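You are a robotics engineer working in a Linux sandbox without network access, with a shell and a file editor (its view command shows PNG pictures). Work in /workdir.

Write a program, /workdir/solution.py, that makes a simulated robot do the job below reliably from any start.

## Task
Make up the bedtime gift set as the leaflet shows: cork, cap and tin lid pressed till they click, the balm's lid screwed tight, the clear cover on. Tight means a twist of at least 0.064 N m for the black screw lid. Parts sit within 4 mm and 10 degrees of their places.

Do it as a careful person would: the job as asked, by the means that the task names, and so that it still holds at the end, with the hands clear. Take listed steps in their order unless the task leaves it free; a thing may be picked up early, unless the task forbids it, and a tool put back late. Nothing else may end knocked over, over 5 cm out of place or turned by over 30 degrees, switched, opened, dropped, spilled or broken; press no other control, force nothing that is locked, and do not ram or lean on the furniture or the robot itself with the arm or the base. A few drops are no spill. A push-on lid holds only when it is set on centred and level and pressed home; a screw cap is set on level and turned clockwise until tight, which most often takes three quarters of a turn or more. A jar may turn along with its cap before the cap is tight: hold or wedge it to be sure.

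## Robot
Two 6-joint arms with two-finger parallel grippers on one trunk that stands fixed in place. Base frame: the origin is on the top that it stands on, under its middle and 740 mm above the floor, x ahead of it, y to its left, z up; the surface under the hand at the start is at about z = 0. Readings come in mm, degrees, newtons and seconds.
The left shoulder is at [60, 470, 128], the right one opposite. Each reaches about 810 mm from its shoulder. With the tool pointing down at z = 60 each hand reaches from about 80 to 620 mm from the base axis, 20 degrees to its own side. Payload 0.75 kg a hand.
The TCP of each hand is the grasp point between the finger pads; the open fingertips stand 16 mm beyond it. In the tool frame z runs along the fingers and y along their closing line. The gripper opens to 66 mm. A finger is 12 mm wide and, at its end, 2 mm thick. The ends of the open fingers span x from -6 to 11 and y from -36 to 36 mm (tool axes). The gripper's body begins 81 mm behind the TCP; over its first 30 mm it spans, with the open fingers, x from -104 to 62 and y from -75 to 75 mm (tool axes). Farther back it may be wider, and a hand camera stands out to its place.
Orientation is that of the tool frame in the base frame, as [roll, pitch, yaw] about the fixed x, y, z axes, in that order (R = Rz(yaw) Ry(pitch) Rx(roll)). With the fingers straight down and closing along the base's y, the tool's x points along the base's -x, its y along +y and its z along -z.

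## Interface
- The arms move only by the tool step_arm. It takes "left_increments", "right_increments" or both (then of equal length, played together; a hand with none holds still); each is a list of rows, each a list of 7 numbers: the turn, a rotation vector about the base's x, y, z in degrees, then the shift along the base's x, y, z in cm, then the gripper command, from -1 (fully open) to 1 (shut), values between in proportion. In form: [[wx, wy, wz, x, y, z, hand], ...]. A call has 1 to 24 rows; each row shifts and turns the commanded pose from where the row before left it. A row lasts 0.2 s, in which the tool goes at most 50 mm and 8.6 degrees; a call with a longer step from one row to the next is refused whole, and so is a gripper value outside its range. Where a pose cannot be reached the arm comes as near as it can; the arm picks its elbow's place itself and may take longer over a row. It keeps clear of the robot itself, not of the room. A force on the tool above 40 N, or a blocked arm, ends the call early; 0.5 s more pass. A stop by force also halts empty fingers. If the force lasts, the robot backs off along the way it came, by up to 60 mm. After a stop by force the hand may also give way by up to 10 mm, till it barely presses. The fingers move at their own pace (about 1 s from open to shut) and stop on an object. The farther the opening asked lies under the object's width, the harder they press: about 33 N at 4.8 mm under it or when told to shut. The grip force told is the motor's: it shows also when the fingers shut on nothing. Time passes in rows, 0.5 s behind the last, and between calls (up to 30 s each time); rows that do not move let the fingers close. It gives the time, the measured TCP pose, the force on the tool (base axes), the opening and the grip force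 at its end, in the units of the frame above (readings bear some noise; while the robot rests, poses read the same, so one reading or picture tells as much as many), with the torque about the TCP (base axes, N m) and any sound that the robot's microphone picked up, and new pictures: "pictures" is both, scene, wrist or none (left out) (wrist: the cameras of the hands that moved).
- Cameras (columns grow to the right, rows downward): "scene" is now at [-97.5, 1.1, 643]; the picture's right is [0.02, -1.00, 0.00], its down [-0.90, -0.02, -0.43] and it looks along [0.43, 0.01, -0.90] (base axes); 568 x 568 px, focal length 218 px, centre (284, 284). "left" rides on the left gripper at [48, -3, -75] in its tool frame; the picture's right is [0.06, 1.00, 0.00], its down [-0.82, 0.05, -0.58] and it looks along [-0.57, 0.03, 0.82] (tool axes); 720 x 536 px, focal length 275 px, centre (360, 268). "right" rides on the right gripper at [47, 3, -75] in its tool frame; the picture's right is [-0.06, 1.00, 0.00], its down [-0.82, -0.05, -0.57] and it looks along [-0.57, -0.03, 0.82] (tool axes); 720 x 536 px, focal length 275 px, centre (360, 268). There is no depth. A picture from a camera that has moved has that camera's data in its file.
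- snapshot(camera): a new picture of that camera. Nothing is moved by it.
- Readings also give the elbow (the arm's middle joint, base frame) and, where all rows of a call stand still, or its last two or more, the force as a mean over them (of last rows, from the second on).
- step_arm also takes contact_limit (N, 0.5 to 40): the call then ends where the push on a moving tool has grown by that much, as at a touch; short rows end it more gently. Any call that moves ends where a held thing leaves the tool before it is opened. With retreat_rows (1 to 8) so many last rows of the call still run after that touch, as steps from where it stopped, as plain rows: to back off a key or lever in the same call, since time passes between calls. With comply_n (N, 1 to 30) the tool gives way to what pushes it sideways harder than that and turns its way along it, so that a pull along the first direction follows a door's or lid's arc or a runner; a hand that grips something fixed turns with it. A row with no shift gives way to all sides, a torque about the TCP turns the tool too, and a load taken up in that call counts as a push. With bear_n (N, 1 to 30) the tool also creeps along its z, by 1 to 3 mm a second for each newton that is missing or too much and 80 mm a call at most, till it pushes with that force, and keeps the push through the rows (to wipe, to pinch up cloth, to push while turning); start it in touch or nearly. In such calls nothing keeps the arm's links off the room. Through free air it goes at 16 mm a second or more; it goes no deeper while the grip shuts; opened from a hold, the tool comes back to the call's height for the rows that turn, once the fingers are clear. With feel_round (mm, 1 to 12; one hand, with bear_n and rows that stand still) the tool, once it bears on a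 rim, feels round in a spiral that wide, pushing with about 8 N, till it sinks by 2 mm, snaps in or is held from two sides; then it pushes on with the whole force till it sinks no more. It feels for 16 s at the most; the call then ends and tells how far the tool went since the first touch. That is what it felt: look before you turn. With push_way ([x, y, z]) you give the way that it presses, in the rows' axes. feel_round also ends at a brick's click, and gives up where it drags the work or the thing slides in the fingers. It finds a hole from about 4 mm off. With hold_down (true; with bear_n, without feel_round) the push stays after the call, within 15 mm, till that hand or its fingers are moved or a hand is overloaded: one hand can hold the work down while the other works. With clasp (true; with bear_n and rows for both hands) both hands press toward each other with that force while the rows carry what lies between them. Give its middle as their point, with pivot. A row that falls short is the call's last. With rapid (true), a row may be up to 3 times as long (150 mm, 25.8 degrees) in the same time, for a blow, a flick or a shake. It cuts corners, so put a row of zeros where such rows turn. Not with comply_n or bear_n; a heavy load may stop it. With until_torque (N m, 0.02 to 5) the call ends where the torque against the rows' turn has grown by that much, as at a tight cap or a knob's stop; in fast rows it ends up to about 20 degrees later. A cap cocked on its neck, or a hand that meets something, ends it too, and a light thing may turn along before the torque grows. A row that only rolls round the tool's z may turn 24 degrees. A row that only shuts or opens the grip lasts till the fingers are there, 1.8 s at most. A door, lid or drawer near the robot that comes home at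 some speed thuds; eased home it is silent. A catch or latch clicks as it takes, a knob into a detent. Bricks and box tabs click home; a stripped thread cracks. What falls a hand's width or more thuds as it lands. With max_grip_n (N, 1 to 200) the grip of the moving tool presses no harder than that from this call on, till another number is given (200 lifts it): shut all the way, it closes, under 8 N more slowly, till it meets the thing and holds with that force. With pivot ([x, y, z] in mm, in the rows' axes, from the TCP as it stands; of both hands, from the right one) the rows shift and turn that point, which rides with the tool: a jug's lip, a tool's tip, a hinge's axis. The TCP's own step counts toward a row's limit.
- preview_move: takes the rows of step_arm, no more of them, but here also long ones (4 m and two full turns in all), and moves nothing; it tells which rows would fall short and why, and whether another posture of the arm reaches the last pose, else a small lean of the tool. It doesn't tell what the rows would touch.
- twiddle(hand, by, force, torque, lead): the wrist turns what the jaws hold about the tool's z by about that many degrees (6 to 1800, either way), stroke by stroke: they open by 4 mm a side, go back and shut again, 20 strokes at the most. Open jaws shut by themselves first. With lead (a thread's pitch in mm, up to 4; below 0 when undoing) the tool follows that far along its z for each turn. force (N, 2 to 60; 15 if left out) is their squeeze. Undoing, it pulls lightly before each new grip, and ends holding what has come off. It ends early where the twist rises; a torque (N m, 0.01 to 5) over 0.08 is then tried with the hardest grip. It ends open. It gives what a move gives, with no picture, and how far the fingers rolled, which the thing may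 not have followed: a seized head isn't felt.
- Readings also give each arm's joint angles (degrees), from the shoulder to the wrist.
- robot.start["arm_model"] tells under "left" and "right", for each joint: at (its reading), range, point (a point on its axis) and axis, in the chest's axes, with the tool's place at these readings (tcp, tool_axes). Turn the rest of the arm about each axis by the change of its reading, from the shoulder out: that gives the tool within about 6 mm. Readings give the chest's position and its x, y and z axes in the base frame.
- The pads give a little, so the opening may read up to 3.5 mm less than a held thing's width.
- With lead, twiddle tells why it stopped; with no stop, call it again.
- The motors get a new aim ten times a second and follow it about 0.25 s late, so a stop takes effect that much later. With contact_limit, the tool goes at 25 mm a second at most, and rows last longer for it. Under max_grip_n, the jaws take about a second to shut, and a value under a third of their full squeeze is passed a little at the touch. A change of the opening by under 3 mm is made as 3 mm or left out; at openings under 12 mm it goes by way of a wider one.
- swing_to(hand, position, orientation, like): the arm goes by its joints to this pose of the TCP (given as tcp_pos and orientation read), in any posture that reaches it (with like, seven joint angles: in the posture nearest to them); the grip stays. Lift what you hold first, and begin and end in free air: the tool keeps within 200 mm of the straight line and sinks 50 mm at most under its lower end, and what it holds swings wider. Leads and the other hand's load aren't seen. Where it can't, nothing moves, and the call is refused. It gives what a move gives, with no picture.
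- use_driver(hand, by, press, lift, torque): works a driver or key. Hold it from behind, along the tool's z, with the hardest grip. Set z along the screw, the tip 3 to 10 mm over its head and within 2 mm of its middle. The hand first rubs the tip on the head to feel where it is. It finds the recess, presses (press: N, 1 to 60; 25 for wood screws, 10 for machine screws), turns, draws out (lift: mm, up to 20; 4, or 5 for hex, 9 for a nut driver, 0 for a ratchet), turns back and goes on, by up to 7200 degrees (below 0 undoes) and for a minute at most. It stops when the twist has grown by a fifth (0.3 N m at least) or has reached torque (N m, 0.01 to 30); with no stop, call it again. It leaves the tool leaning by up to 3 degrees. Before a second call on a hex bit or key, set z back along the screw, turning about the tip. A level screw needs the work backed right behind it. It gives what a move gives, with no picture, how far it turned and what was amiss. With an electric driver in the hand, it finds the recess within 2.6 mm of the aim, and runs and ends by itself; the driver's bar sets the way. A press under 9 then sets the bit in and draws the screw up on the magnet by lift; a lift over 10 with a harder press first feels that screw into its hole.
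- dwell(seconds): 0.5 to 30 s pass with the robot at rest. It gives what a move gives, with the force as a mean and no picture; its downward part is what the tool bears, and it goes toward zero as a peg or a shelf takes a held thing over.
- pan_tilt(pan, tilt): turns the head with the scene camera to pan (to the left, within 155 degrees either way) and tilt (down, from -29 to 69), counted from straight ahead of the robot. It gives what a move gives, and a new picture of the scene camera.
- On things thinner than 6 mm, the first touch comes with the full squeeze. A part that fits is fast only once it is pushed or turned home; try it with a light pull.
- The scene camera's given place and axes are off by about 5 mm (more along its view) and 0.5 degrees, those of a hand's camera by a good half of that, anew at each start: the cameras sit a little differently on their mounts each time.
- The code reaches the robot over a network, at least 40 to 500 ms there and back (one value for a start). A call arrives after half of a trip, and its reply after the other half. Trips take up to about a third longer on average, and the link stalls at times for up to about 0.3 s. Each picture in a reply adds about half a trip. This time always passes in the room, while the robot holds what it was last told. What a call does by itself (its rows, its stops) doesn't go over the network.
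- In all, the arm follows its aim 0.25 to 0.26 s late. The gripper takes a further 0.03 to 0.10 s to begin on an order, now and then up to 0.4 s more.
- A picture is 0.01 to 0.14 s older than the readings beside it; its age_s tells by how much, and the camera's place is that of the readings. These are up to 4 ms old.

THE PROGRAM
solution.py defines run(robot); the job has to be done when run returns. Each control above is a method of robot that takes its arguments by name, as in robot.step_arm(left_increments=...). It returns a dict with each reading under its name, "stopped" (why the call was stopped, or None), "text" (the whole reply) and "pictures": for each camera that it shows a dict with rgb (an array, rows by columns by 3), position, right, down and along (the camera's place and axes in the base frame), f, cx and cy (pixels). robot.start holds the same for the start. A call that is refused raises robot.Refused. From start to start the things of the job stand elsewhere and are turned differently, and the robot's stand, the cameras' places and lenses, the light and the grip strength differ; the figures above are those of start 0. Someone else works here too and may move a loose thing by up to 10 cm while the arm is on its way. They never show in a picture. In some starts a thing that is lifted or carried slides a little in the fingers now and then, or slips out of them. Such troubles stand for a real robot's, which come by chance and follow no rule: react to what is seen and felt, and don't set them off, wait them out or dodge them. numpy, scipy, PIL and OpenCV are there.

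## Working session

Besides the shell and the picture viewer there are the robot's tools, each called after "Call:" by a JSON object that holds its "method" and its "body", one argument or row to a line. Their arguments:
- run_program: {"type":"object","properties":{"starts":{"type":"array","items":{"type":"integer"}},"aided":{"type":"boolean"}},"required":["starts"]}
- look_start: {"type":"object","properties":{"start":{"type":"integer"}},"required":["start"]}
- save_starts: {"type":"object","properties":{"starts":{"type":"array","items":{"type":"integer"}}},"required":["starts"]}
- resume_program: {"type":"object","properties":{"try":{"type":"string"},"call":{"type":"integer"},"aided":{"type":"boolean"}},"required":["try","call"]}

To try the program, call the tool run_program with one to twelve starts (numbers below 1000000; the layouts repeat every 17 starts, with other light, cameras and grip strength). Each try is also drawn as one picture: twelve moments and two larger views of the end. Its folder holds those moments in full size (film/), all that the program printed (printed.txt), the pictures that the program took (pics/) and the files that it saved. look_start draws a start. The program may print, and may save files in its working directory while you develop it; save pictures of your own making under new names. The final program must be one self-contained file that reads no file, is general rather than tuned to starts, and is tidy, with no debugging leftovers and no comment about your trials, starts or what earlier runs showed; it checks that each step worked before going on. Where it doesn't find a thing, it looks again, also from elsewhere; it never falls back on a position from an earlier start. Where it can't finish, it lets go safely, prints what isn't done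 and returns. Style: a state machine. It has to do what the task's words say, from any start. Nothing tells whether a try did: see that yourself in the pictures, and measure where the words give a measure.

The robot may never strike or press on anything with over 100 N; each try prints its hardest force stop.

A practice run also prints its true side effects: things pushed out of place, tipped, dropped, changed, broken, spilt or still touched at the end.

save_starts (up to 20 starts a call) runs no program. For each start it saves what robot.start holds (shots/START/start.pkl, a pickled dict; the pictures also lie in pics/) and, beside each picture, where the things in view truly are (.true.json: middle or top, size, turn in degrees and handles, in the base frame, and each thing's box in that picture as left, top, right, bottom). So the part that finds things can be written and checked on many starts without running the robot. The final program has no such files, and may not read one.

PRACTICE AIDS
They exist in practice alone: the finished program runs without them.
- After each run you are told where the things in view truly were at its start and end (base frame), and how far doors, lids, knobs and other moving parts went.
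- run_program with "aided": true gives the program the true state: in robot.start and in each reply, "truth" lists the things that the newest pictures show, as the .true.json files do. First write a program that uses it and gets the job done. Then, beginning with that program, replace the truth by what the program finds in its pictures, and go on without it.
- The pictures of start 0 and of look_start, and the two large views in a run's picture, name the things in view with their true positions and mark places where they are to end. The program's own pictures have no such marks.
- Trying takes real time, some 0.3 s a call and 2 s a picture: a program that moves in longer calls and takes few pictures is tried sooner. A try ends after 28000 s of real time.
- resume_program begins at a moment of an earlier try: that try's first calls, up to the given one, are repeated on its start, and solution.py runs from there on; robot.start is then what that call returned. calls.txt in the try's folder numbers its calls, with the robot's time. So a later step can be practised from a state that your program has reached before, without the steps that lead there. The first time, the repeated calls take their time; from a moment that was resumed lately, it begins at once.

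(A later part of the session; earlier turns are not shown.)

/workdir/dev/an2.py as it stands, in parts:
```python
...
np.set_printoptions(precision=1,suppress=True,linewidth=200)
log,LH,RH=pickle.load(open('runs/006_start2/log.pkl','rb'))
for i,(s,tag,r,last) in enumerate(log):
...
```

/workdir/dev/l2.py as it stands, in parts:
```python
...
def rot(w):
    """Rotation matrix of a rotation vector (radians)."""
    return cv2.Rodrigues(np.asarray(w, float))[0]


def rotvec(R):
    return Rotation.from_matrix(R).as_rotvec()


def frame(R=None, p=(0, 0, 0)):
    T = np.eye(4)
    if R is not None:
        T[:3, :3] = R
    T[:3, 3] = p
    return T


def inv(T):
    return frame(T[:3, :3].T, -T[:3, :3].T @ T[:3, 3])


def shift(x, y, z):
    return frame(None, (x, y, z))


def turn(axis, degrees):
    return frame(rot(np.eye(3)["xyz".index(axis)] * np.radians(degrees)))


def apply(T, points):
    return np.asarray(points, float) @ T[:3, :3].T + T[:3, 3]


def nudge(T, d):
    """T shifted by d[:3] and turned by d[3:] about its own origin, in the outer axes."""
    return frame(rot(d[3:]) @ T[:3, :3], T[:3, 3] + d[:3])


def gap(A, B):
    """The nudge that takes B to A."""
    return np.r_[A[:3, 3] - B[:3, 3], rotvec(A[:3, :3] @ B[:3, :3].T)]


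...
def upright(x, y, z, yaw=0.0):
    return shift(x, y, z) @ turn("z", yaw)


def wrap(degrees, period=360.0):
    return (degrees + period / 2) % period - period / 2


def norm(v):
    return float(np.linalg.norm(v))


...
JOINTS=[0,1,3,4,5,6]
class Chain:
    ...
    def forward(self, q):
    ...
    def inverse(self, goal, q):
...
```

View /workdir/tmp/a.png

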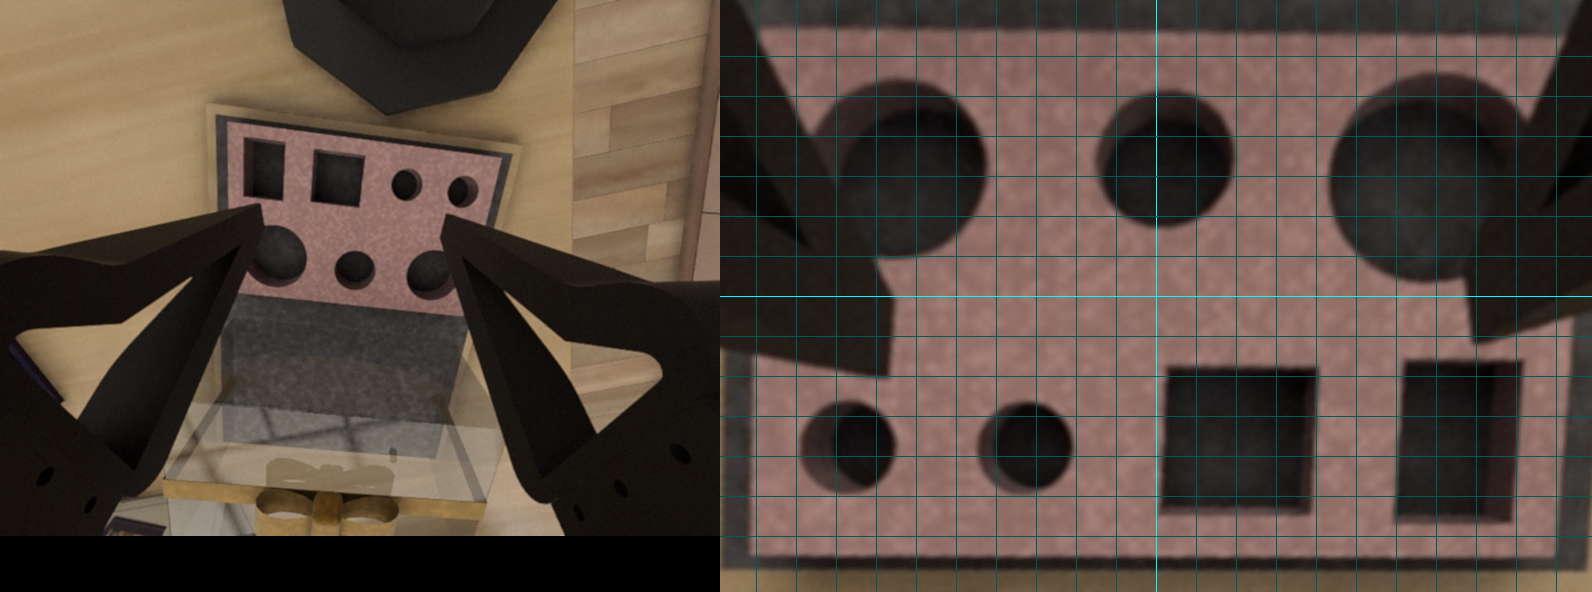

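```bash
cd /workdir; cat > dev/ba.py <<'E'
"""dev bundle adjustment: free camera poses + named shape params"""
import sys; sys.path.insert(0,'dev')
from l2 import *
from scipy.optimize import least_squares
np.set_printoptions(precision=2,suppress=True,linewidth=200,sign=' ')
class V:
    def __init__(s,p):
        s.rgb=p['rgb']; s.img=cv2.GaussianBlur(p['rgb'].astype(np.float32),(0,0),0.6)
        s.T0=frame(rot(rotvec(np.array([p['right'],p['down'],p['along']]).T)),p['position']); s.T=s.T0.copy()
        s.f=p['f']; s.c=np.array([p['cx'],p['cy']])-0.5; s.mask=None
    def proj(s,P,T=None):
        T=s.T if T is None else T
        X=(P-T[:3,3])@T[:3,:3]
        return s.f*X[:,:2]/np.maximum(X[:,2:],1)+s.c
def fingermask(side):
    m=np.zeros((536,720),np.uint8)
    if side=='left':
        a=[(0,240),(120,240),(262,194),(274,226),(200,450),(150,536),(0,536)]; b=[(720,266),(580,262),(444,204),(430,236),(490,440),(540,536),(720,536)]
    elif side=='right':
        a=[(0,275),(130,272),(270,210),(284,242),(215,450),(160,536),(0,536)]; b=[(720,250),(590,250),(444,202),(433,234),(505,440),(550,536),(720,536)]
    else: return m
    for q in (a,b): cv2.fillPoly(m,[np.int32(q)],1)
    return m
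def seg(a,b,n=None,trim=2):
    a=np.array(a,float);b=np.array(b,float);L=norm(b-a); n=n or 20
    t=np.linspace(trim/L,1-trim/L,n)[:,None]
    return a+(b-a)*t,np.tile((b-a)/L,(n,1))
def circ(x,y,z,r,n=32,a0=0,a1=2*np.pi):
    a=a0+(np.arange(n)+.5)/n*(a1-a0)
    return np.c_[x+r*np.cos(a),y+r*np.sin(a),np.full(n,z)],np.c_[-np.sin(a),np.cos(a),0*a]
def rect(x,y,z,w,h,n=8,trim=2):
    c=[(x-w/2,y-h/2,z),(x+w/2,y-h/2,z),(x+w/2,y+h/2,z),(x-w/2,y+h/2,z)]
    return [seg(c[i],c[(i+1)%4],n,trim) for i in range(4)]
def cat(l): return np.vstack([a[0] for a in l]),np.vstack([a[1] for a in l])
def profile(v,uv,n,r,step=0.5):
    s=np.arange(-r-1,r+1.01,step); t=np.c_[-n[:,1],n[:,0]]
    c=0
    for k in (-1.5,0,1.5):
        q=(uv[:,None]+t[:,None]*k+n[:,None]*s[None,:,None]).astype(np.float32)
        c=c+cv2.remap(v.img,q[...,0],q[...,1],cv2.INTER_CUBIC,borderMode=cv2.BORDER_REPLICATE)/3
    d=np.linalg.norm(c[:,2:]-c[:,:-2],axis=2)
    return s[1:-1],d,c[:,1:-1]
def normals(v,P,Tn):
    uv=v.proj(P); t=v.proj(P+Tn*0.1)-uv; t/=np.linalg.norm(t,axis=1)[:,None]+1e-9
    ok=(uv[:,0]>4)&(uv[:,0]<v.img.shape[1]-5)&(uv[:,1]>4)&(uv[:,1]<v.img.shape[0]-5)
    if v.mask is not None:
        i=np.clip(uv,0,np.array(v.mask.shape[::-1])-1).astype(int); ok&=v.mask[i[:,1],i[:,0]]==0
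    return uv,np.c_[t[:,1],-t[:,0]],ok
def measure(v,P,Tn,r,thr=2.0):
    uv,n,ok=normals(v,P,Tn)
    s,d,c=profile(v,uv,n,r)
    pk=np.zeros_like(d,bool); pk[:,1:-1]=(d[:,1:-1]>=d[:,:-2])&(d[:,1:-1]>d[:,2:])
    sc=np.sqrt(d)*pk*np.exp(-0.5*(s/(r*0.8))**2); k=np.clip(sc.argmax(1),1,len(s)-2); i=np.arange(len(k))
    a,b,cc=d[i,k-1],d[i,k],d[i,k+1]
    off=s[k]+0.5*np.clip(0.5*(a-cc)/(a-2*b+cc-1e-9),-.5,.5)
    ok&=(sc.max(1)>0)&(b>thr)
    return uv+n*off[:,None],n,ok
def coarse(v,P,Tn,r=36,rolls=(-4,-2,0,2,4)):
    g=np.log(cv2.GaussianBlur(v.img,(0,0),1.5)+10); gx=cv2.Sobel(g,-1,1,0)/8; gy=cv2.Sobel(g,-1,0,1)/8
    if v.mask is not None: gx[v.mask>0]=0; gy[v.mask>0]=0
    best=(-1,None); T0=v.T.copy()
    for roll in rolls:
      for dz in (-8,0,8):
        v.T=T0@turn('z',roll)@shift(0,0,dz); uv,n,ok=normals(v,P,Tn); uv=uv[ok]; n=n[ok]
        o=np.arange(-r,r+1,2); O=np.stack(np.meshgrid(o,o),-1).reshape(-1,2)
        q=(uv[:,None]+O[None]).astype(np.float32)
        e=cv2.remap(gx,q[...,0],q[...,1],1)*n[:,0,None,None]+cv2.remap(gy,q[...,0],q[...,1],1)*n[:,1,None,None]
        sc=np.minimum(np.linalg.norm(e,axis=2),0.15).sum(0); k=sc.argmax()
        if sc[k]>best[0]:
            m=uv.mean(0); a=np.r_[(m-v.c)/v.f,1]; b=np.r_[(m+O[k]-v.c)/v.f,1]
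            best=(sc[k],v.T@frame(rot(np.cross(b/norm(b),a/norm(a)))))
    v.T=best[1]
def fitcam(v,model,rs=(8,5,3,2,2)):
    for r in rs:
        P,Tn=model(v.T[:3,3]); m,n,ok=measure(v,P,Tn,r); T=v.T.copy(); g0=gap(T,v.T0)
        f=lambda d: np.r_[((v.proj(P[ok],nudge(T,d))-m[ok])*n[ok]).sum(1),(g0+d)/np.r_[[30]*3,[.2]*3]]
        o=least_squares(f,np.zeros(6),loss='cauchy',f_scale=r/5,x_scale=[1,1,1,.005,.005,.005]); v.T=nudge(T,o.x)
    return np.median(np.abs(o.fun[:-6])),ok.sum()
def bundle(vs,model,par,free,rs=(3,2,1.5),cams=True):
    for r in rs:
        obs=[measure(v,*model(v.T[:3,3],par),r) for v in vs]
        for it in range(4):
            nf=len(free); H=np.zeros((nf+6*len(vs),)*2); g=np.zeros(len(H)); tot=[]
            for i,(v,(m,n,ok)) in enumerate(zip(vs,obs)):
                res=lambda P,T: ((v.proj(P[ok],T)-m[ok])*n[ok]).sum(1)
                P=model(v.T[:3,3],par)[0]; e=res(P,v.T); J=np.zeros((len(e),len(H)))
                for k,name in enumerate(free): J[:,k]=(res(model(v.T[:3,3],{**par,name:par[name]+.01})[0],v.T)-e)/.01
                if cams:
                  for k in range(6): h=1e-2 if k<3 else 1e-4; J[:,nf+6*i+k]=(res(P,nudge(v.T,np.eye(6)[k]*h))-e)/h
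                w=1/(1+(e/(r/5))**2); H+=J.T@(J*w[:,None]); g+=J.T@(w*e); tot.append(e)
            d=-np.linalg.solve(H+np.eye(len(H))*1e-2,g)
            for k,name in enumerate(free): par[name]+=d[k]
            for i,v in enumerate(vs): v.T=nudge(v.T,d[nf+6*i:nf+6*i+6])
    print('median res',np.median(np.abs(np.concatenate(tot))))
    print({k:round(float(par[k]),2) for k in free})
def draw(v,P,crop=None,k=2,gam=0.7):
    im=cv2.resize((255*(v.rgb/255.)**gam).astype(np.uint8),None,fx=k,fy=k,interpolation=cv2.INTER_CUBIC)
    uv=(v.proj(P)+.5)*k-.5
    for u in uv:
        if np.abs(u).max()<5000: cv2.circle(im,tuple(np.int32(u*16)),14,(0,255,0),-1,cv2.LINE_AA,4)
    if crop: im=im[crop[1]*k:crop[3]*k,crop[0]*k:crop[2]*k]
    return im[...,::-1]
def truthframe(r,name,off=90):
    t=[t for t in r['truth'] if t['name']==name][0]
    return upright(*t['centre'][:2],t['foot_top_z'][0],wrap(t['yaw']+off,180))
E
cat > dev/ba_foam.py <<'E'
from ba import *
par=dict(w=128,h=198,sx=30,sy=63,sr=22,mx=33,my=-2,mr=17,cx=28,cy=-67,cr=26,px=-37,py=76,pr=12,gx=-37,gy=32,gr=12,bx=-36,by=-21,bw=38,bh=38,tx=-35,ty=-75,tw=42,th=30)
def foam(eye,p=par):
    l=rect(0,0,20,p['w'],p['h'],24)+[circ(p[k+'x'],p[k+'y'],20,p[k+'r']) for k in 'smcpg']
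    for k in 'bt': l+=rect(p[k+'x'],p[k+'y'],20,p[k+'w'],p[k+'h'])
    return cat(l)
vs=[]
for s in (0,2):
    log=pickle.load(open(f'runs/006_start{s}/log.pkl','rb'))[0]
    F=truthframe(log[0][2],'pink foam insert')
    for side,tag,r,last in log[:14]:
        v=V(r['pictures'][side]); v.mask=fingermask(side); v.T0=inv(F)@v.T0; v.T=v.T0.copy(); v.F=F; v.last=last
        coarse(v,*foam(0)); fitcam(v,foam); vs.append(v)
free=[k for k in par if k not in 'wh']
bundle(vs,foam,par,free)
for v in vs: fitcam(v,foam)
bundle(vs,foam,par,free)
out=[]
for v in vs:
    e=fitcam(v,foam,(2,1.5)); A=v.F@v.T; B=v.F@v.T0
    tcp=np.array(v.last['left_tcp_pos']); g=gap(A,B)
    print(f'{e[0]:.2f} {e[1]:3d} cam',g[:3],np.degrees(g[3:]),'tcp',apply(A@inv(B),tcp)-tcp,np.round(v.last['left_joint angles'])[JOINTS].astype(int))
    out.append((A,B,v.last))
pickle.dump(out,open('tmp/foamcams.pkl','wb'))
cv2.imwrite('tmp/a.png',draw(vs[11],foam(0)[0],(0,0,720,330)))
E
cd dev; ln -sfn ../runs runs; ln -sfn ../tmp tmp; ln -sfn ../shots shots; time python3 ba_foam.py
```

```text
median res 0.10817270094946708
{'sx': 30.9, 'sy': 65.9, 'sr': 21.58, 'mx': 33.93, 'my': 2.0, 'mr': 16.59, 'cx': 29.9, 'cy': -62.91, 'cr': 25.57, 'px': -37.01, 'py': 75.93, 'pr': 11.66, 'gx': -37.02, 'gy': 32.99, 'gr': 11.65, 'bx': -35.01, 'by': -18.98, 'bw': 37.46, 'bh': 37.45, 'tx': -35.02, 'ty': -72.88, 'tw': 41.43, 'th': 29.5}
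median res 0.10366718928969985
{'sx': 30.9, 'sy': 65.92, 'sr': 21.57, 'mx': 33.93, 'my': 2.04, 'mr': 16.59, 'cx': 29.9, 'cy': -62.88, 'cr': 25.57, 'px': -37.0, 'py': 75.94, 'pr': 11.67, 'gx': -37.02, 'gy': 33.02, 'gr': 11.67, 'bx': -35.02, 'by': -18.96, 'bw': 37.52, 'bh': 37.47, 'tx': -35.04, 'ty': -72.85, 'tw': 41.52, 'th': 29.51}
0.17 275 cam [-1.28 -1.9   0.15] [-1.74 -0.59  3.42] tcp [ 0.24 -1.39  1.01] [ 23 -25 116   0  89   5]
0.16 260 cam [-1.02 -2.43 -0.73] [-0.87 -0.85  3.54] tcp [ 0.47 -2.58 -0.4 ] [ 23 -17 123   2  94   5]
0.09 236 cam [-1.41 -2.06  0.47] [-1.77 -0.67  3.58] tcp [ 0.24 -1.42  1.4 ] [ 23 -22 123   0  78   5]
0.07 125 cam [-1.17 -2.16  1.59] [-2.54 -0.23  3.26] tcp [ 0.11 -0.67  2.69] [ 26 -35 131  -3  65   8]
0.14 246 cam [-1.93 -2.08  1.33] [-1.6  -0.86  3.55] tcp [-2.29 -1.65  1.27] [ 19 -26 127   0  79  46]
0.17 248 cam [-1.07 -2.23  2.13] [-1.42 -0.71  3.42] tcp [-2.91 -3.47  1.11] [ 17 -30 124  -1  87  89]
0.14 316 cam [-0.32 -0.65  2.22] [-0.91 -0.16  3.81] tcp [-1.27 -1.9   1.94] [  5 -28 132  20  81  74]
0.13 238 cam [-2.01 -2.36 -0.1 ] [-1.85 -0.56  3.58] tcp [ 1.39 -3.41  1.5 ] [ 29 -24 124   0  80 -37]
0.15 219 cam [-1.64 -1.67 -0.25] [-2.15 -0.23  3.43] tcp [ 1.55 -5.12  1.53] [ 33 -29 123   0  87 -76]
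0.12 316 cam [-2.71 -2.14 -1.39] [-2.38 -0.69  3.15] tcp [-0.53 -5.91 -0.58] [ 42 -24 129 -18  84 -62]
0.17 271 cam [-0.91 -2.01  0.3 ] [-1.74 -0.56  3.42] tcp [ 0.58 -1.48  1.15] [ 24 -24 116   0  89   6]
0.08 258 cam [-1.87 -2.77  0.92] [-1.82 -0.67  3.75] tcp [-0.19 -1.9   1.9 ] [ 24 -27 140   0  65   7]
0.13 231 cam [-1.62 -3.16  0.44] [-1.61 -0.75  3.92] tcp [ 0.15 -2.07  1.38] [ 24 -21 144   0  58   7]
0.15 265 cam [-1.11 -2.12  0.5 ] [-1.72 -0.52  3.41] tcp [ 0.3  -1.54  1.3 ] [ 24 -24 116   0  88   6]
0.06 310 cam [ 0.41  5.41  0.02] [-1.1   1.52  0.42] tcp [-1.63  4.29 -1.28] [ 49  -9 102   0  88  49]
0.06 253 cam [ 0.7   4.66  1.5 ] [-1.33  1.47  0.71] tcp [-1.56  2.87  0.99] [ 45  -4 109  14  88  43]
0.11 266 cam [ 0.31  5.01  0.21] [-1.16  1.46  0.66] tcp [-1.66  4.01 -1.02] [ 48  -6 109   0  78  47]
0.12 136 cam [ 1.7   5.38 -1.03] [-0.73  1.78  0.8 ] tcp [-0.03  5.67 -3.27] [ 58 -15 116 -18  69  63]
0.07 255 cam [-1.7   3.52  0.17] [-0.97  1.31  0.67] tcp [-3.85  2.6  -1.14] [ 47 -12 114   0  78  92]
0.08 241 cam [-1.96  1.06 -0.59] [-0.68  1.49  0.53] tcp [-4.35  0.13 -1.05] [ 49 -17 113   0  84 139]
0.08 314 cam [-0.92  0.28  0.83] [-0.95  1.24  0.69] tcp [-3.03 -1.2   0.61] [ 43 -20 127  17  61 127]
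0.08 249 cam [ 2.49  5.03 -0.74] [-1.03  1.67  0.7 ] tcp [ 0.67  4.1  -1.2 ] [ 52  -6 108   0  78   7]
0.08 234 cam [ 3.92  3.45 -1.9 ] [-1.    1.9   0.49] tcp [ 1.87  2.17 -1.11] [ 54  -8 104   2  84 -34]
0.08 315 cam [ 4.18  3.97 -1.58] [-0.68  2.02  0.97] tcp [ 1.45  2.98 -1.44] [ 60   0 106 -10  92 -29]
0.06 309 cam [ 0.5   5.56  0.06] [-1.15  1.55  0.4 ] tcp [-1.57  4.36 -1.26] [ 49  -9 102   0  87  49]
0.17 264 cam [ 0.31  4.17  0.26] [-0.88  1.36  1.05] tcp [-1.51  3.89 -0.9 ] [ 54  -8 124   0  63  53]
0.30 238 cam [ 0.9   3.31  0.18] [-0.62  1.35  1.24] tcp [-0.97  3.49 -0.96] [ 53  -4 126   0  58  53]
0.06 308 cam [ 0.37  5.5   0.17] [-1.13  1.49  0.43] tcp [-1.62  4.36 -1.11] [ 49  -9 102   0  87  49]
real	0m20.222s
user	0m27.437s
sys	0m1.550s
```

```bash
cd /workdir
cd dev; cat > an4.py <<'E'
from ba import *
rows=[]
for s in range(17):
    st=pickle.load(open(f'shots/{s}/start.pkl','rb')); o=f'{s:2d}'
    ims=[]
    for side in('left','right'):
        v=V(st['pictures'][side]); T=frame(Rotation.from_euler('xyz',st[side+'_orientation'],degrees=True).as_matrix(),st[side+'_tcp_pos'])
        M=inv(T)@v.T0; o+=f' {M[:3,3]} {np.degrees(rotvec(M[:3,:3]))} w{st[side+"_grip_width"]}'
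        if side=='right':
            im=(255*(v.rgb/255.)**.5).astype(np.uint8)
            rows.append(cv2.resize(np.hstack([im[195:265,235:295],im[195:265,420:480]]),None,fx=3,fy=3,interpolation=cv2.INTER_CUBIC))
    if s<8: print(o)
cv2.imwrite('tmp/a.png',np.vstack([np.hstack(rows[i*4:i*4+4]) for i in range(3)])[...,::-1])
out=pickle.load(open('tmp/foamcams.pkl','rb'))
for s,o in ((0,out[:14]),(2,out[14:])):
    st=pickle.load(open(f'shots/{s}/start.pkl','rb')); ch=Chain(st,'left')
    o=[x for i,x in enumerate(o) if i not in (3,12)]
    def res(x):
        e=[]
        for A,B,last in o:
            T=frame(Rotation.from_euler('xyz',last['left_orientation'],degrees=True).as_matrix(),last['left_tcp_pos']); q=ch.inverse(T,np.radians(last['left_joint angles'])[JOINTS])
            M=inv(T)@B
            C=nudge(np.eye(4),np.r_[x[12:14],0,0,0,np.radians(x[14])])
            P=ch.forward(q+np.radians(x[:6]))[0]@nudge(M,np.r_[x[6:9],np.radians(x[9:12])])
            Fc=shift(*o[0][0][:2,3],0); g=gap(Fc@C@inv(Fc)@A,P); e.append(np.r_[g[:3],np.degrees(g[3:])*3])
        return np.array(e)
    r=least_squares(lambda x: np.r_[res(x).ravel()/.3,x/np.r_[[2]*6,[2.5]*3,[.5]*3,.4,.4,.3]],np.zeros(15))
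    print(r.x); print(res(r.x).std(0))
E
python3 an4.py
```

```text
 0 [ 47.42  -2.33 -75.21] [-28.11 -26.44  83.79] w66.1 [ 47.39   3.52 -75.37] [-26.81 -28.5   90.31] w66.1
 1 [ 47.28  -2.33 -74.95] [-28.11 -26.57  83.61] w65.9 [ 47.62   3.19 -74.89] [-26.94 -28.65  90.2 ] w65.9
 2 [ 47.99  -3.17 -75.09] [-28.04 -26.42  83.56] w65.9 [ 47.85   2.11 -74.8 ] [-26.87 -28.51  90.07] w65.9
 3 [ 47.63  -3.28 -75.42] [-28.05 -26.38  83.7 ] w66.1 [ 47.25   2.24 -75.21] [-26.88 -28.47  90.26] w66.1
 4 [ 47.82  -2.6  -75.  ] [-28.09 -26.5   83.57] w66.0 [ 47.92   2.86 -75.19] [-26.82 -28.59  90.21] w66.0
 5 [ 48.16  -3.15 -75.23] [-28.05 -26.48  83.71] w66.0 [ 47.92   2.52 -74.88] [-26.79 -28.54  90.27] w66.0
 6 [ 47.32  -2.93 -75.12] [-28.11 -26.47  83.54] w66.1 [ 47.02   3.06 -75.2 ] [-26.85 -28.5   90.12] w66.1
 7 [ 47.26  -3.   -75.19] [-28.17 -26.42  83.69] w66.0 [ 47.18   2.29 -75.12] [-26.95 -28.59  90.25] w66.0
[-0.13 -0.53  0.77  1.41 -1.41  2.42 -0.1   2.44 -3.04 -0.05 -0.18 -0.24  0.25  0.19 -0.5 ]
[ 0.25  0.24  0.26  0.21  0.25  0.19]
[-1.19 -0.06 -0.05  1.85  0.53 -0.64  0.84  3.17  1.91  0.17 -0.16 -0.08 -0.04 -0.17  0.33]
[ 0.19  0.2   0.12  0.12  0.14  0.11]
```

View /workdir/tmp/a.png

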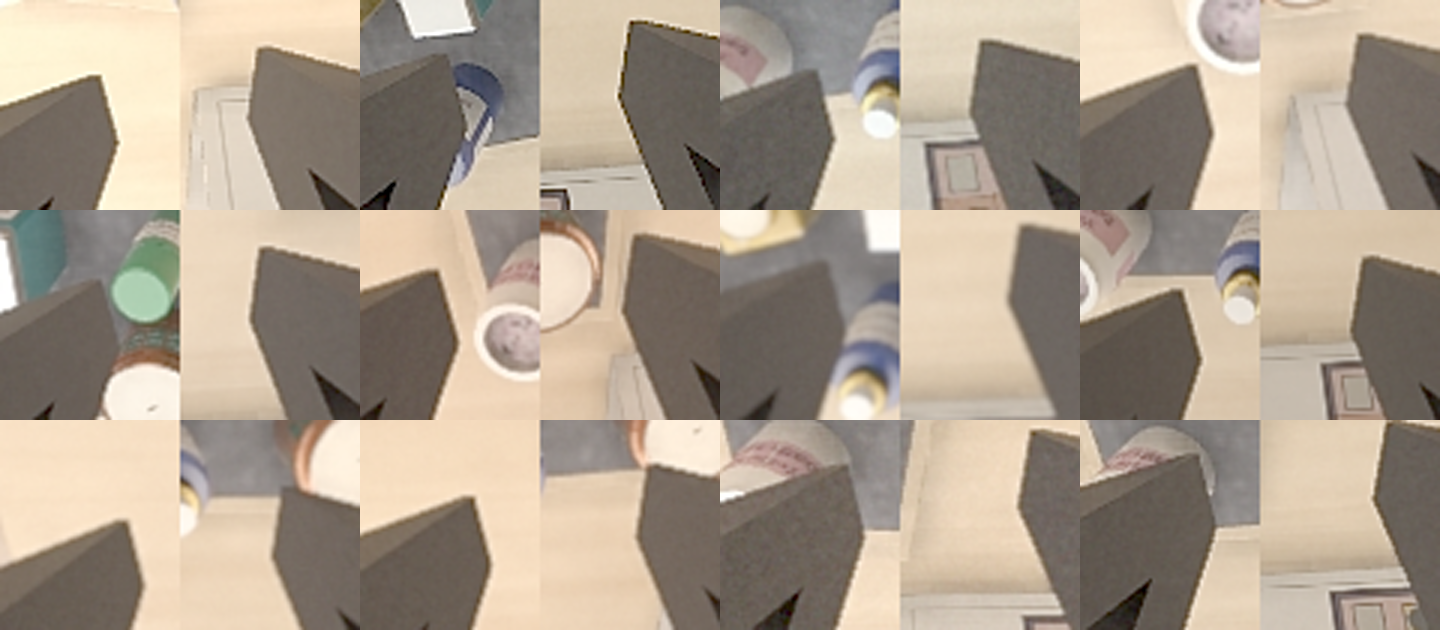

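```bash
cd /workdir
cd dev; cat > an5.py <<'E'
from ba import *
log=pickle.load(open('runs/006_start2/log.pkl','rb'))[0]
g=[(r,last) for s,t,r,last in log if t=='grip']
print([r['right_grip_width'] for r,l in g])
ims=[(255*(r['pictures']['right']['rgb'][180:]/255.)**.5).astype(np.uint8) for r,l in (g[4],g[3])]
ims=[cv2.resize(i,None,fx=2,fy=2,interpolation=cv2.INTER_CUBIC) for i in ims]
for im in ims:
    for x in range(0,720,50): cv2.line(im,(x*2,0),(x*2,8),(255,0,0)); cv2.putText(im,str(x),(x*2,20),0,.4,(255,0,0))
    for y in range(200,536,50): cv2.line(im,(0,(y-180)*2),(8,(y-180)*2),(255,0,0)); cv2.putText(im,str(y),(10,(y-180)*2),0,.4,(255,0,0))
cv2.imwrite('tmp/a.png',np.vstack(ims)[...,::-1])
E
python3 an5.py
```

```text
Traceback (most recent call last):
  File "/workdir/dev/an5.py", line 4, in <module>
    print([r['right_grip_width'] for r,l in g])
           ~^^^^^^^^^^^^^^^^^^^^
KeyError: 'right_grip_width'
```

View /workdir/tmp/a.png

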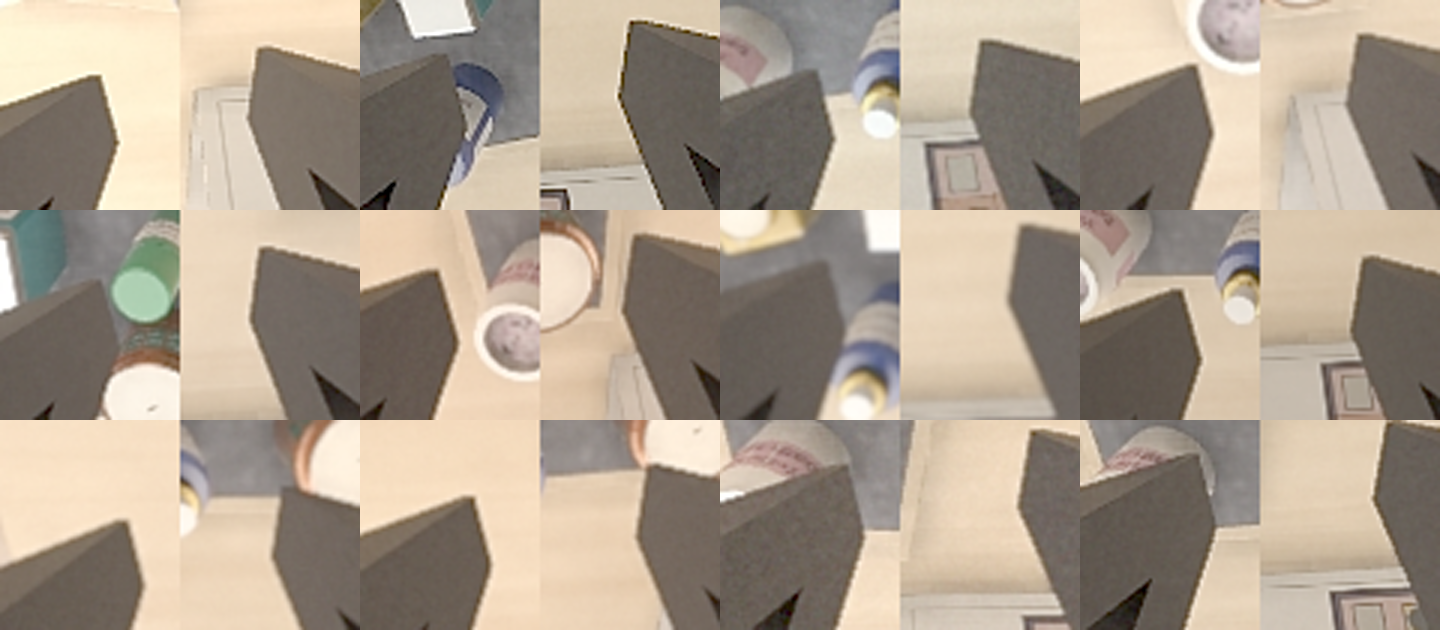

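```bash
cd /workdir/dev; sed -i "s/print(\[r\['right_grip_width'\] for r,l in g\])/print([l['right_grip_width'] for r,l in g], g[0][0].keys())/; s/fx=2,fy=2/fx=1.5,fy=1.5/; s/x\*2/int(x*1.5)/g; s/(y-180)\*2/int((y-180)*1.5)/g" an5.py; python3 an5.py && echo ok
```

```text
[50.0, 32.9, 17.0, 0.0, 65.6] dict_keys(['stopped', 'text', 'taken', 'truth', 'pictures'])
ok
```

View /workdir/tmp/a.png

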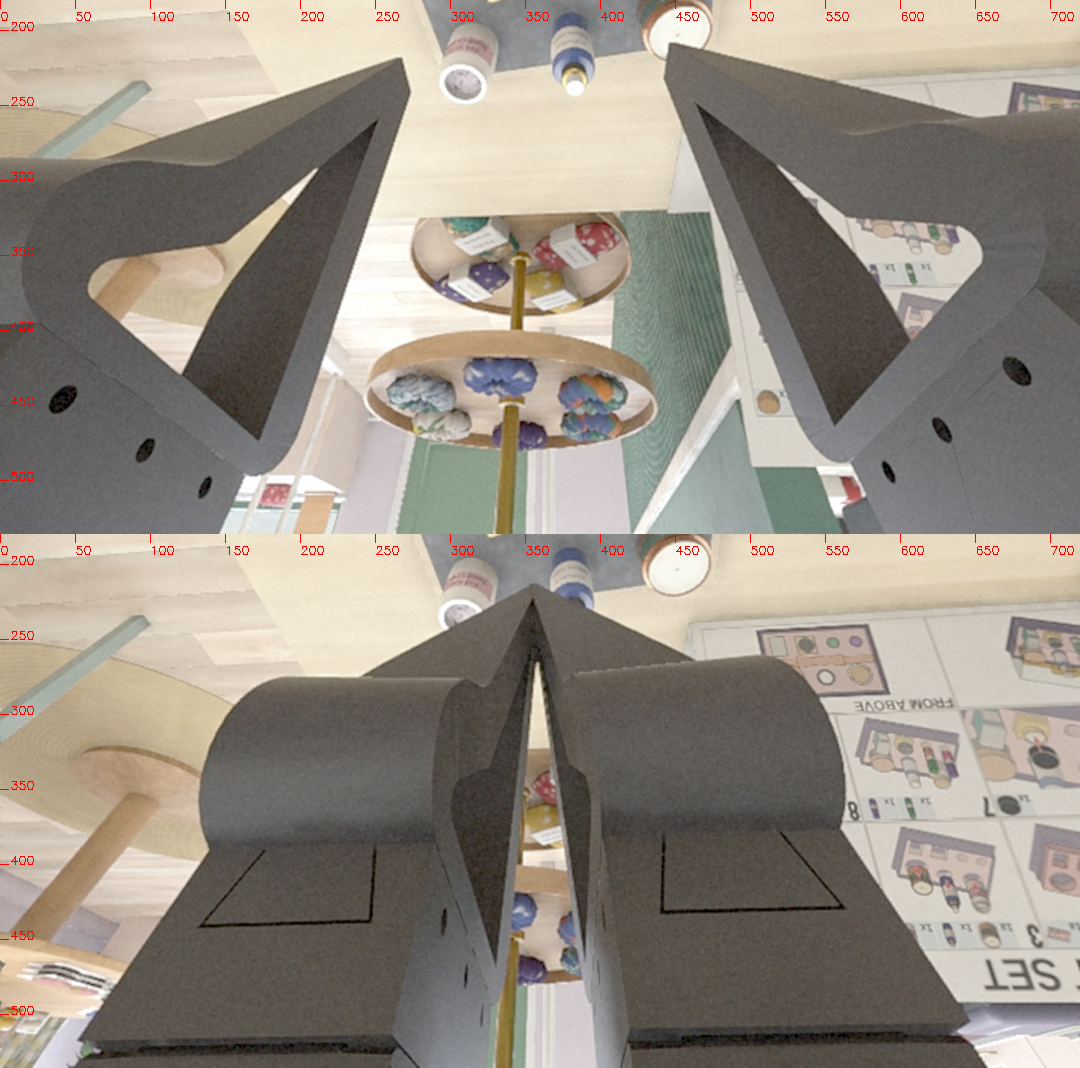

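```bash
cd /workdir/dev; cat > ba_fing.py <<'E'
from ba import *
MOUNT={'left':frame(rot(np.radians([-28.1,-26.45,83.65])),[47.6,-2.8,-75.15]),'right':frame(rot(np.radians([-26.86,-28.54,90.22])),[47.5,2.7,-75.1])}
def mk(p,side,w):
    v=V(p); v.T0=MOUNT[side].copy(); v.T=v.T0.copy(); v.w=w; v.side=side
    v.img=v.img*(100/np.percentile(v.img[:330],70)); return v
log=pickle.load(open('runs/006_start2/log.pkl','rb'))[0]
g=[mk(r['pictures']['right'],'right',l['right_grip_width']) for s,t,r,l in log if t=='grip']
def tri(obs):
    f=lambda x: np.concatenate([v.proj(np.array([[x[0],s*(x[1]+v.w/2),x[2]]]))[0]-uv for v,s,uv in obs])
    r=least_squares(f,[0,0,0]); return r.x,np.abs(r.fun).max()
o,c=g[4],g[3]
if __name__=='__main__':
  for name,obs in dict(near=[(o,-1,(266,218)),(o,1,(446,208))],far=[(o,-1,(272,241)),(o,1,(443,232))],farbase=[(o,-1,(200,455)),(o,1,(528,450)),(c,-1,(337,455)),(c,1,(385,450))],
    wtip=[(o,-1,(251,260)),(o,1,(464,249))],wbase=[(o,-1,(172,473)),(o,1,(556,464)),(c,-1,(330,468)),(c,1,(387,465))],
    bump=[(o,-1,(16,370)),(o,1,(698,335)),(c,-1,(288,355)),(c,1,(402,345))],
    knee=[(o,-1,(140,289)),(o,1,(570,270)),(c,-1,(325,282)),(c,1,(382,276))],
    hole=[(o,-1,(42,446)),(o,1,(678,428)),(c,-1,(296,438)),(c,1,(403,432))]).items():
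    print(name,*tri(obs))
  # outer edge: line from tip
  def line(x):
    e=[]
    for v,s,uv in [(o,-1,(130,268)),(o,1,(580,243)),(c,-1,(250,270)),(c,1,(450,258)),(c,-1,(320,233)),(c,1,(390,230)),(o,-1,(250,224)),(o,1,(460,212))]:
        a,b=v.proj(np.array([[x[0],s*(x[1]+v.w/2),15],[x[2],s*(x[3]+v.w/2),-35]])); d=(b-a)/norm(b-a); e.append(d[0]*(uv[1]-a[1])-d[1]*(uv[0]-a[0]))
    return np.array(e)
  r=least_squares(line,[6,2,15,20]); print(r.x,r.fun)
E
python3 ba_fing.py
```

```text
near [ 20.69 -11.38 -14.31] 0.04512767031690146
far [ 14.83 -11.62 -15.17] 0.037681701408871504
farbase [-24.04   5.35 -47.68] 6.511896134094059
wtip [ 15.31  -9.4  -24.22] 0.09169290066159874
wbase [-16.17   5.44 -53.32] 7.88593556779216
bump [ 21.64   6.45 -54.83] 7.872803095365953
knee [ 18.29   4.93 -36.96] 5.18713617009621
hole [ 11.2    6.45 -59.35] 8.690449837713686
[ 7.77 -1.53 16.06 25.63] [ 0.73  1.9   2.36  2.24  2.18  0.98  1.27  1.21]
```

```bash
cd /workdir/dev; cat > ba_fing2.py <<'E'
from ba_fing import *
groups=[]
for s in range(17):
    st=pickle.load(open(f'shots/{s}/start.pkl','rb'))
    for side in('left','right'): groups.append([mk(st['pictures'][side],side,66.)])
for s in (0,2):
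    log=pickle.load(open(f'runs/006_start{s}/log.pkl','rb'))[0]
    groups[2*s+1]+=[mk(r['pictures']['right'],'right',l['right_grip_width']) for sd,t,r,l in log if t=='grip' and l['right_grip_width']>10]
x=np.array([6,-6,0,16, 7.5,1,16,20, -7,0,-24,4.],float)
def model(x,w):
    l=[]
    for s in(-1,1):
        y=lambda a:s*(a+w/2)
        l+=[seg((x[0],y(x[2]),x[3]),(x[1],y(x[2]),x[3]),8,2.5),seg((x[4],y(x[5]),13),(x[6],y(x[7]),-25),24,1),seg((x[8],y(x[9]),13),(x[10],y(x[11]),-45),24,1)]
    return cat(l)
def meas(v,P,Tn,r):
    uv,n,ok=normals(v,P,Tn); s,d,c=profile(v,uv,n,r)
    sg=np.repeat([1,1,-1,-1,-1,1],[8,24,24]*2)
    return measure(v,P,Tn,r,4)
D=np.zeros((len(groups),6))
for gi,g in enumerate(groups):
    v=g[0]; coarse(v,*model(x,v.w),r=24,rolls=(0,)); 
    u=v.proj(np.array([[0,0,16.]]))[0]; T=v.T.copy()
    o=least_squares(lambda d: np.r_[(v.proj(model(x,66)[0][[0,7,56,63]],nudge(v.T0,np.r_[d,0,0,0]))-v.proj(model(x,66)[0][[0,7,56,63]],T)).ravel(),d*.1],np.zeros(3)); D[gi,:3]=o.x
for r in (14,10,6,4,3,2,2):
    obs=[]
    for g,d in zip(groups,D):
        for v in g: v.T=nudge(v.T0,d)
        obs.append([meas(v,*model(x,v.w),r) for v in g])
    for it in range(4):
        n=12+D.size; H=np.zeros((n,n)); b=np.zeros(n); al=[]
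        for gi,(g,ob) in enumerate(zip(groups,obs)):
            for v,(m,nn,ok) in zip(g,ob):
                f=lambda x,d:((v.proj(model(x,v.w)[0][ok],nudge(v.T0,d))-m[ok])*nn[ok]).sum(1)
                e=f(x,D[gi]); J=np.zeros((len(e),n))
                for k in range(12): J[:,k]=(f(x+np.eye(12)[k]*.01,D[gi])-e)/.01
                for k in range(6): h=.01 if k<3 else 1e-4; J[:,12+6*gi+k]=(f(x,D[gi]+np.eye(6)[k]*h)-e)/h
                w=1/(1+(e/(r/5))**2)/(r/3)**2; H+=J.T@(J*w[:,None]); b+=J.T@(w*e); al.append(e)
        pw=np.r_[np.array([1,1,1,.2,1,1,1,1,1,1,1,1])*.01,np.tile(1/np.r_[[2.]*3,[np.radians(.3)]*3]**2,len(D))]
        pv=np.r_[np.zeros(12),D.ravel()]
        d=-np.linalg.solve(H+np.diag(pw),b+pw*pv); x+=d[:12]; D+=d[12:].reshape(-1,6)
    print(r,np.median(np.abs(np.concatenate(al))),x)
print(np.c_[D[:,:3],np.degrees(D[:,3:])][:6]); print(D[:,:3].std(0),np.degrees(D[:,3:]).std(0))
print([round(float(np.median(np.abs(e))),2) for e in al])
for g,d in zip(groups,D):
    for v in g: v.T=nudge(v.T0,d)
cv2.imwrite('tmp/a.png',np.vstack([draw(v,model(x,v.w)[0],(100,180,620,470),2,.5) for v in (groups[0][0],groups[5][3])]))
E
python3 ba_fing2.py
```

```text
14 0.2275231755196014 [ 11.93 -26.17  -0.23  16.54   8.38   3.85  15.65  21.31  -4.12   0.54 -22.67   5.03]
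10 0.1751776835779984 [ 10.23 -22.5    0.6   18.38   8.27   4.06  15.84  20.92  -4.02   0.5  -23.66   5.58]
6 0.10920125432759445 [ 13.41 -24.82   0.26  17.67   8.29   4.01  15.93  20.58  -3.98   0.48 -24.18   5.85]
4 0.08523050148903619 [ 12.99 -26.73   0.17  17.53   8.3    3.99  15.96  20.49  -3.92   0.45 -24.38   5.96]
3 0.07539135392208722 [ 12.59 -27.58   0.1   17.47   8.3    3.98  15.98  20.41  -3.88   0.43 -24.54   6.04]
2 0.06469525441702581 [ 10.35 -28.14   0.02  17.33   8.29   3.98  15.99  20.35  -3.83   0.4  -24.64   6.1 ]
2 0.06450138672003072 [ 11.03 -28.36   0.02  17.26   8.29   3.97  15.99  20.34  -3.82   0.4  -24.64   6.1 ]
[[-0.91  2.04  0.31 -0.19 -0.08 -0.03]
 [ 2.77  2.31 -2.26  0.56 -0.06 -0.05]
 [ 1.88 -1.69 -3.25 -0.1   0.   -0.19]
 [-1.2   1.34  0.33  0.08 -0.24  0.03]
 [-0.22  2.92  2.68 -0.04 -0.05 -0.07]
 [ 1.29  1.31 -1.96 -0.    0.18 -0.06]]
[ 2.11  2.06  2.51] [ 0.16  0.15  0.18]
[0.14, 0.09, 0.1, 0.14, 0.18, 0.07, 0.05, 0.05, 0.08, 0.07, 0.07, 0.19, 0.2, 0.06, 0.08, 0.05, 0.07, 0.06, 0.05, 0.05, 0.04, 0.07, 0.04, 0.06, 0.04, 0.08, 0.04, 0.04, 0.05, 0.06, 0.07, 0.05, 0.05, 0.03, 0.07, 0.06, 0.06, 0.06, 0.06, 0.04, 0.11, 0.04]
```

```bash
cd /workdir/dev; sed -i 's/^x=np.array(.*/x=np.array([7,-4,0,16, 8.3,4,16,20.3, -3.8,0.4,-24.6,6.1],float)/; s/np.array(\[1,1,1,.2,1,1,1,1,1,1,1,1\])\*.01/np.array([1e9,1e9,1,1,1,1,1,1,1,1,1,1])*.01/; s/for r in (14,10,6,4,3,2,2)/for r in (10,6,4,3,2,2)/' ba_fing2.py; python3 ba_fing2.py | tail -9
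```

```text
2 0.0634374020668748 [  7.    -4.    -0.07  17.06   8.3    3.95  16.    20.31  -3.79   0.39 -24.67   6.11]
[[-0.91  2.06  0.28 -0.16 -0.06 -0.02]
 [ 2.78  2.33 -2.28  0.57 -0.05 -0.04]
 [ 1.88 -1.72 -3.24 -0.12  0.01 -0.2 ]
 [-1.2   1.37  0.35  0.1  -0.24  0.04]
 [-0.23  2.94  2.67 -0.03 -0.04 -0.06]
 [ 1.29  1.31 -1.97 -0.    0.18 -0.06]]
[ 2.11  2.07  2.52] [ 0.17  0.15  0.19]
[0.1, 0.08, 0.1, 0.13, 0.14, 0.08, 0.05, 0.05, 0.08, 0.06, 0.07, 0.18, 0.17, 0.07, 0.09, 0.05, 0.06, 0.06, 0.05, 0.04, 0.03, 0.09, 0.04, 0.05, 0.04, 0.08, 0.05, 0.05, 0.05, 0.06, 0.06, 0.05, 0.06, 0.03, 0.07, 0.05, 0.04, 0.08, 0.05, 0.05, 0.09, 0.04]
```

View /workdir/tmp/a.png

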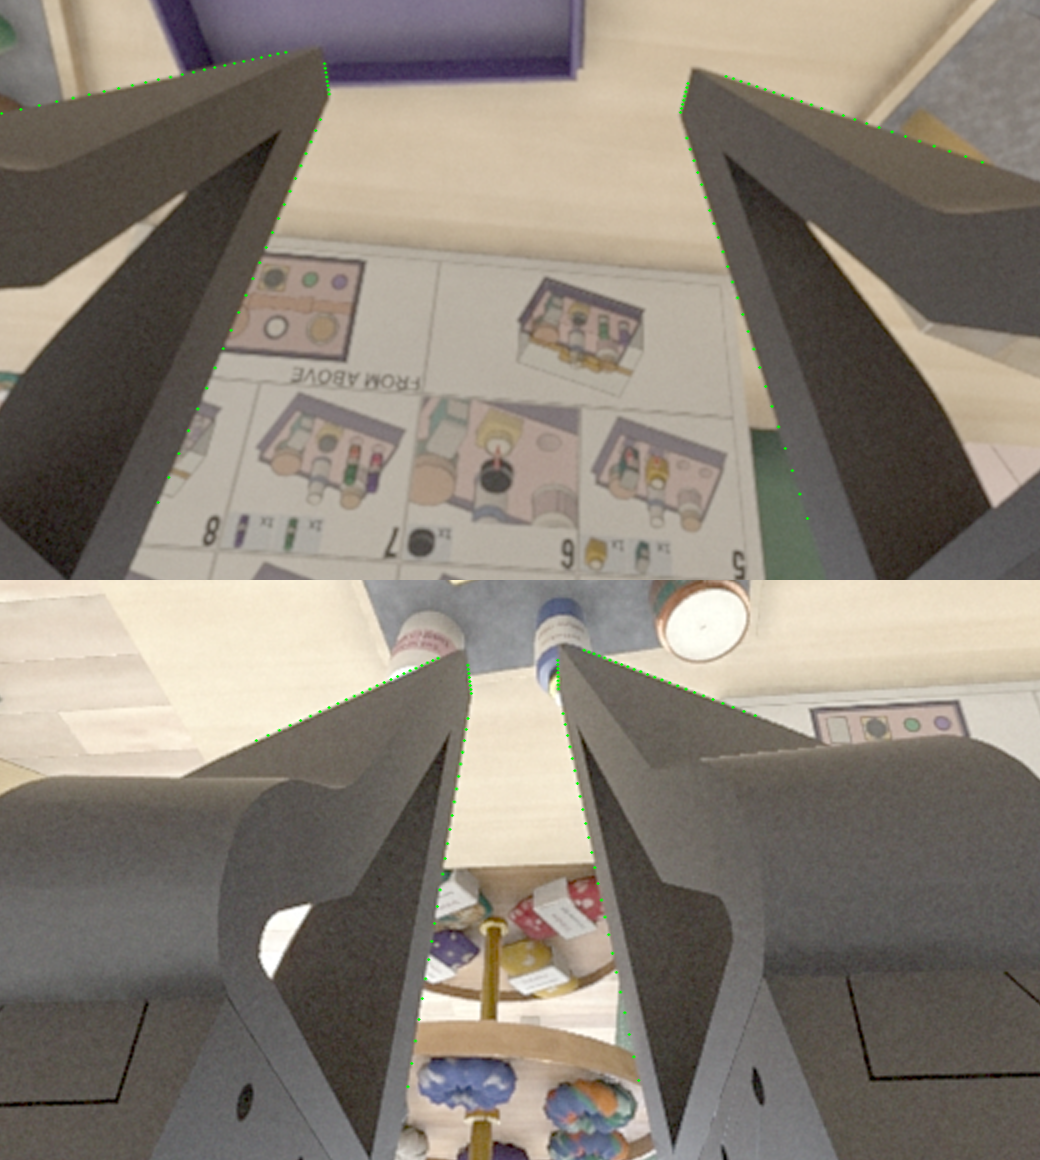

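```bash
cd /workdir
cd dev; cat > an6.py <<'E'
from ba import *
from PIL import Image
def crop(f,b,k=4): 
    im=np.array(Image.open(f).convert('RGB').crop(b)); return cv2.resize(im,None,fx=k,fy=k,interpolation=cv2.INTER_CUBIC)[::-1,::-1]
P='runs/004_start0/pics/'
a=crop(P+'039_right.png',(180,20,560,270)); b=crop(P+'029_right.png',(5,75,445,205),1520/440)
cv2.imwrite('tmp/a.png',np.vstack([a,b[:,:1520]])[...,::-1])
E
python3 an6.py
```

```text
(no output)
```

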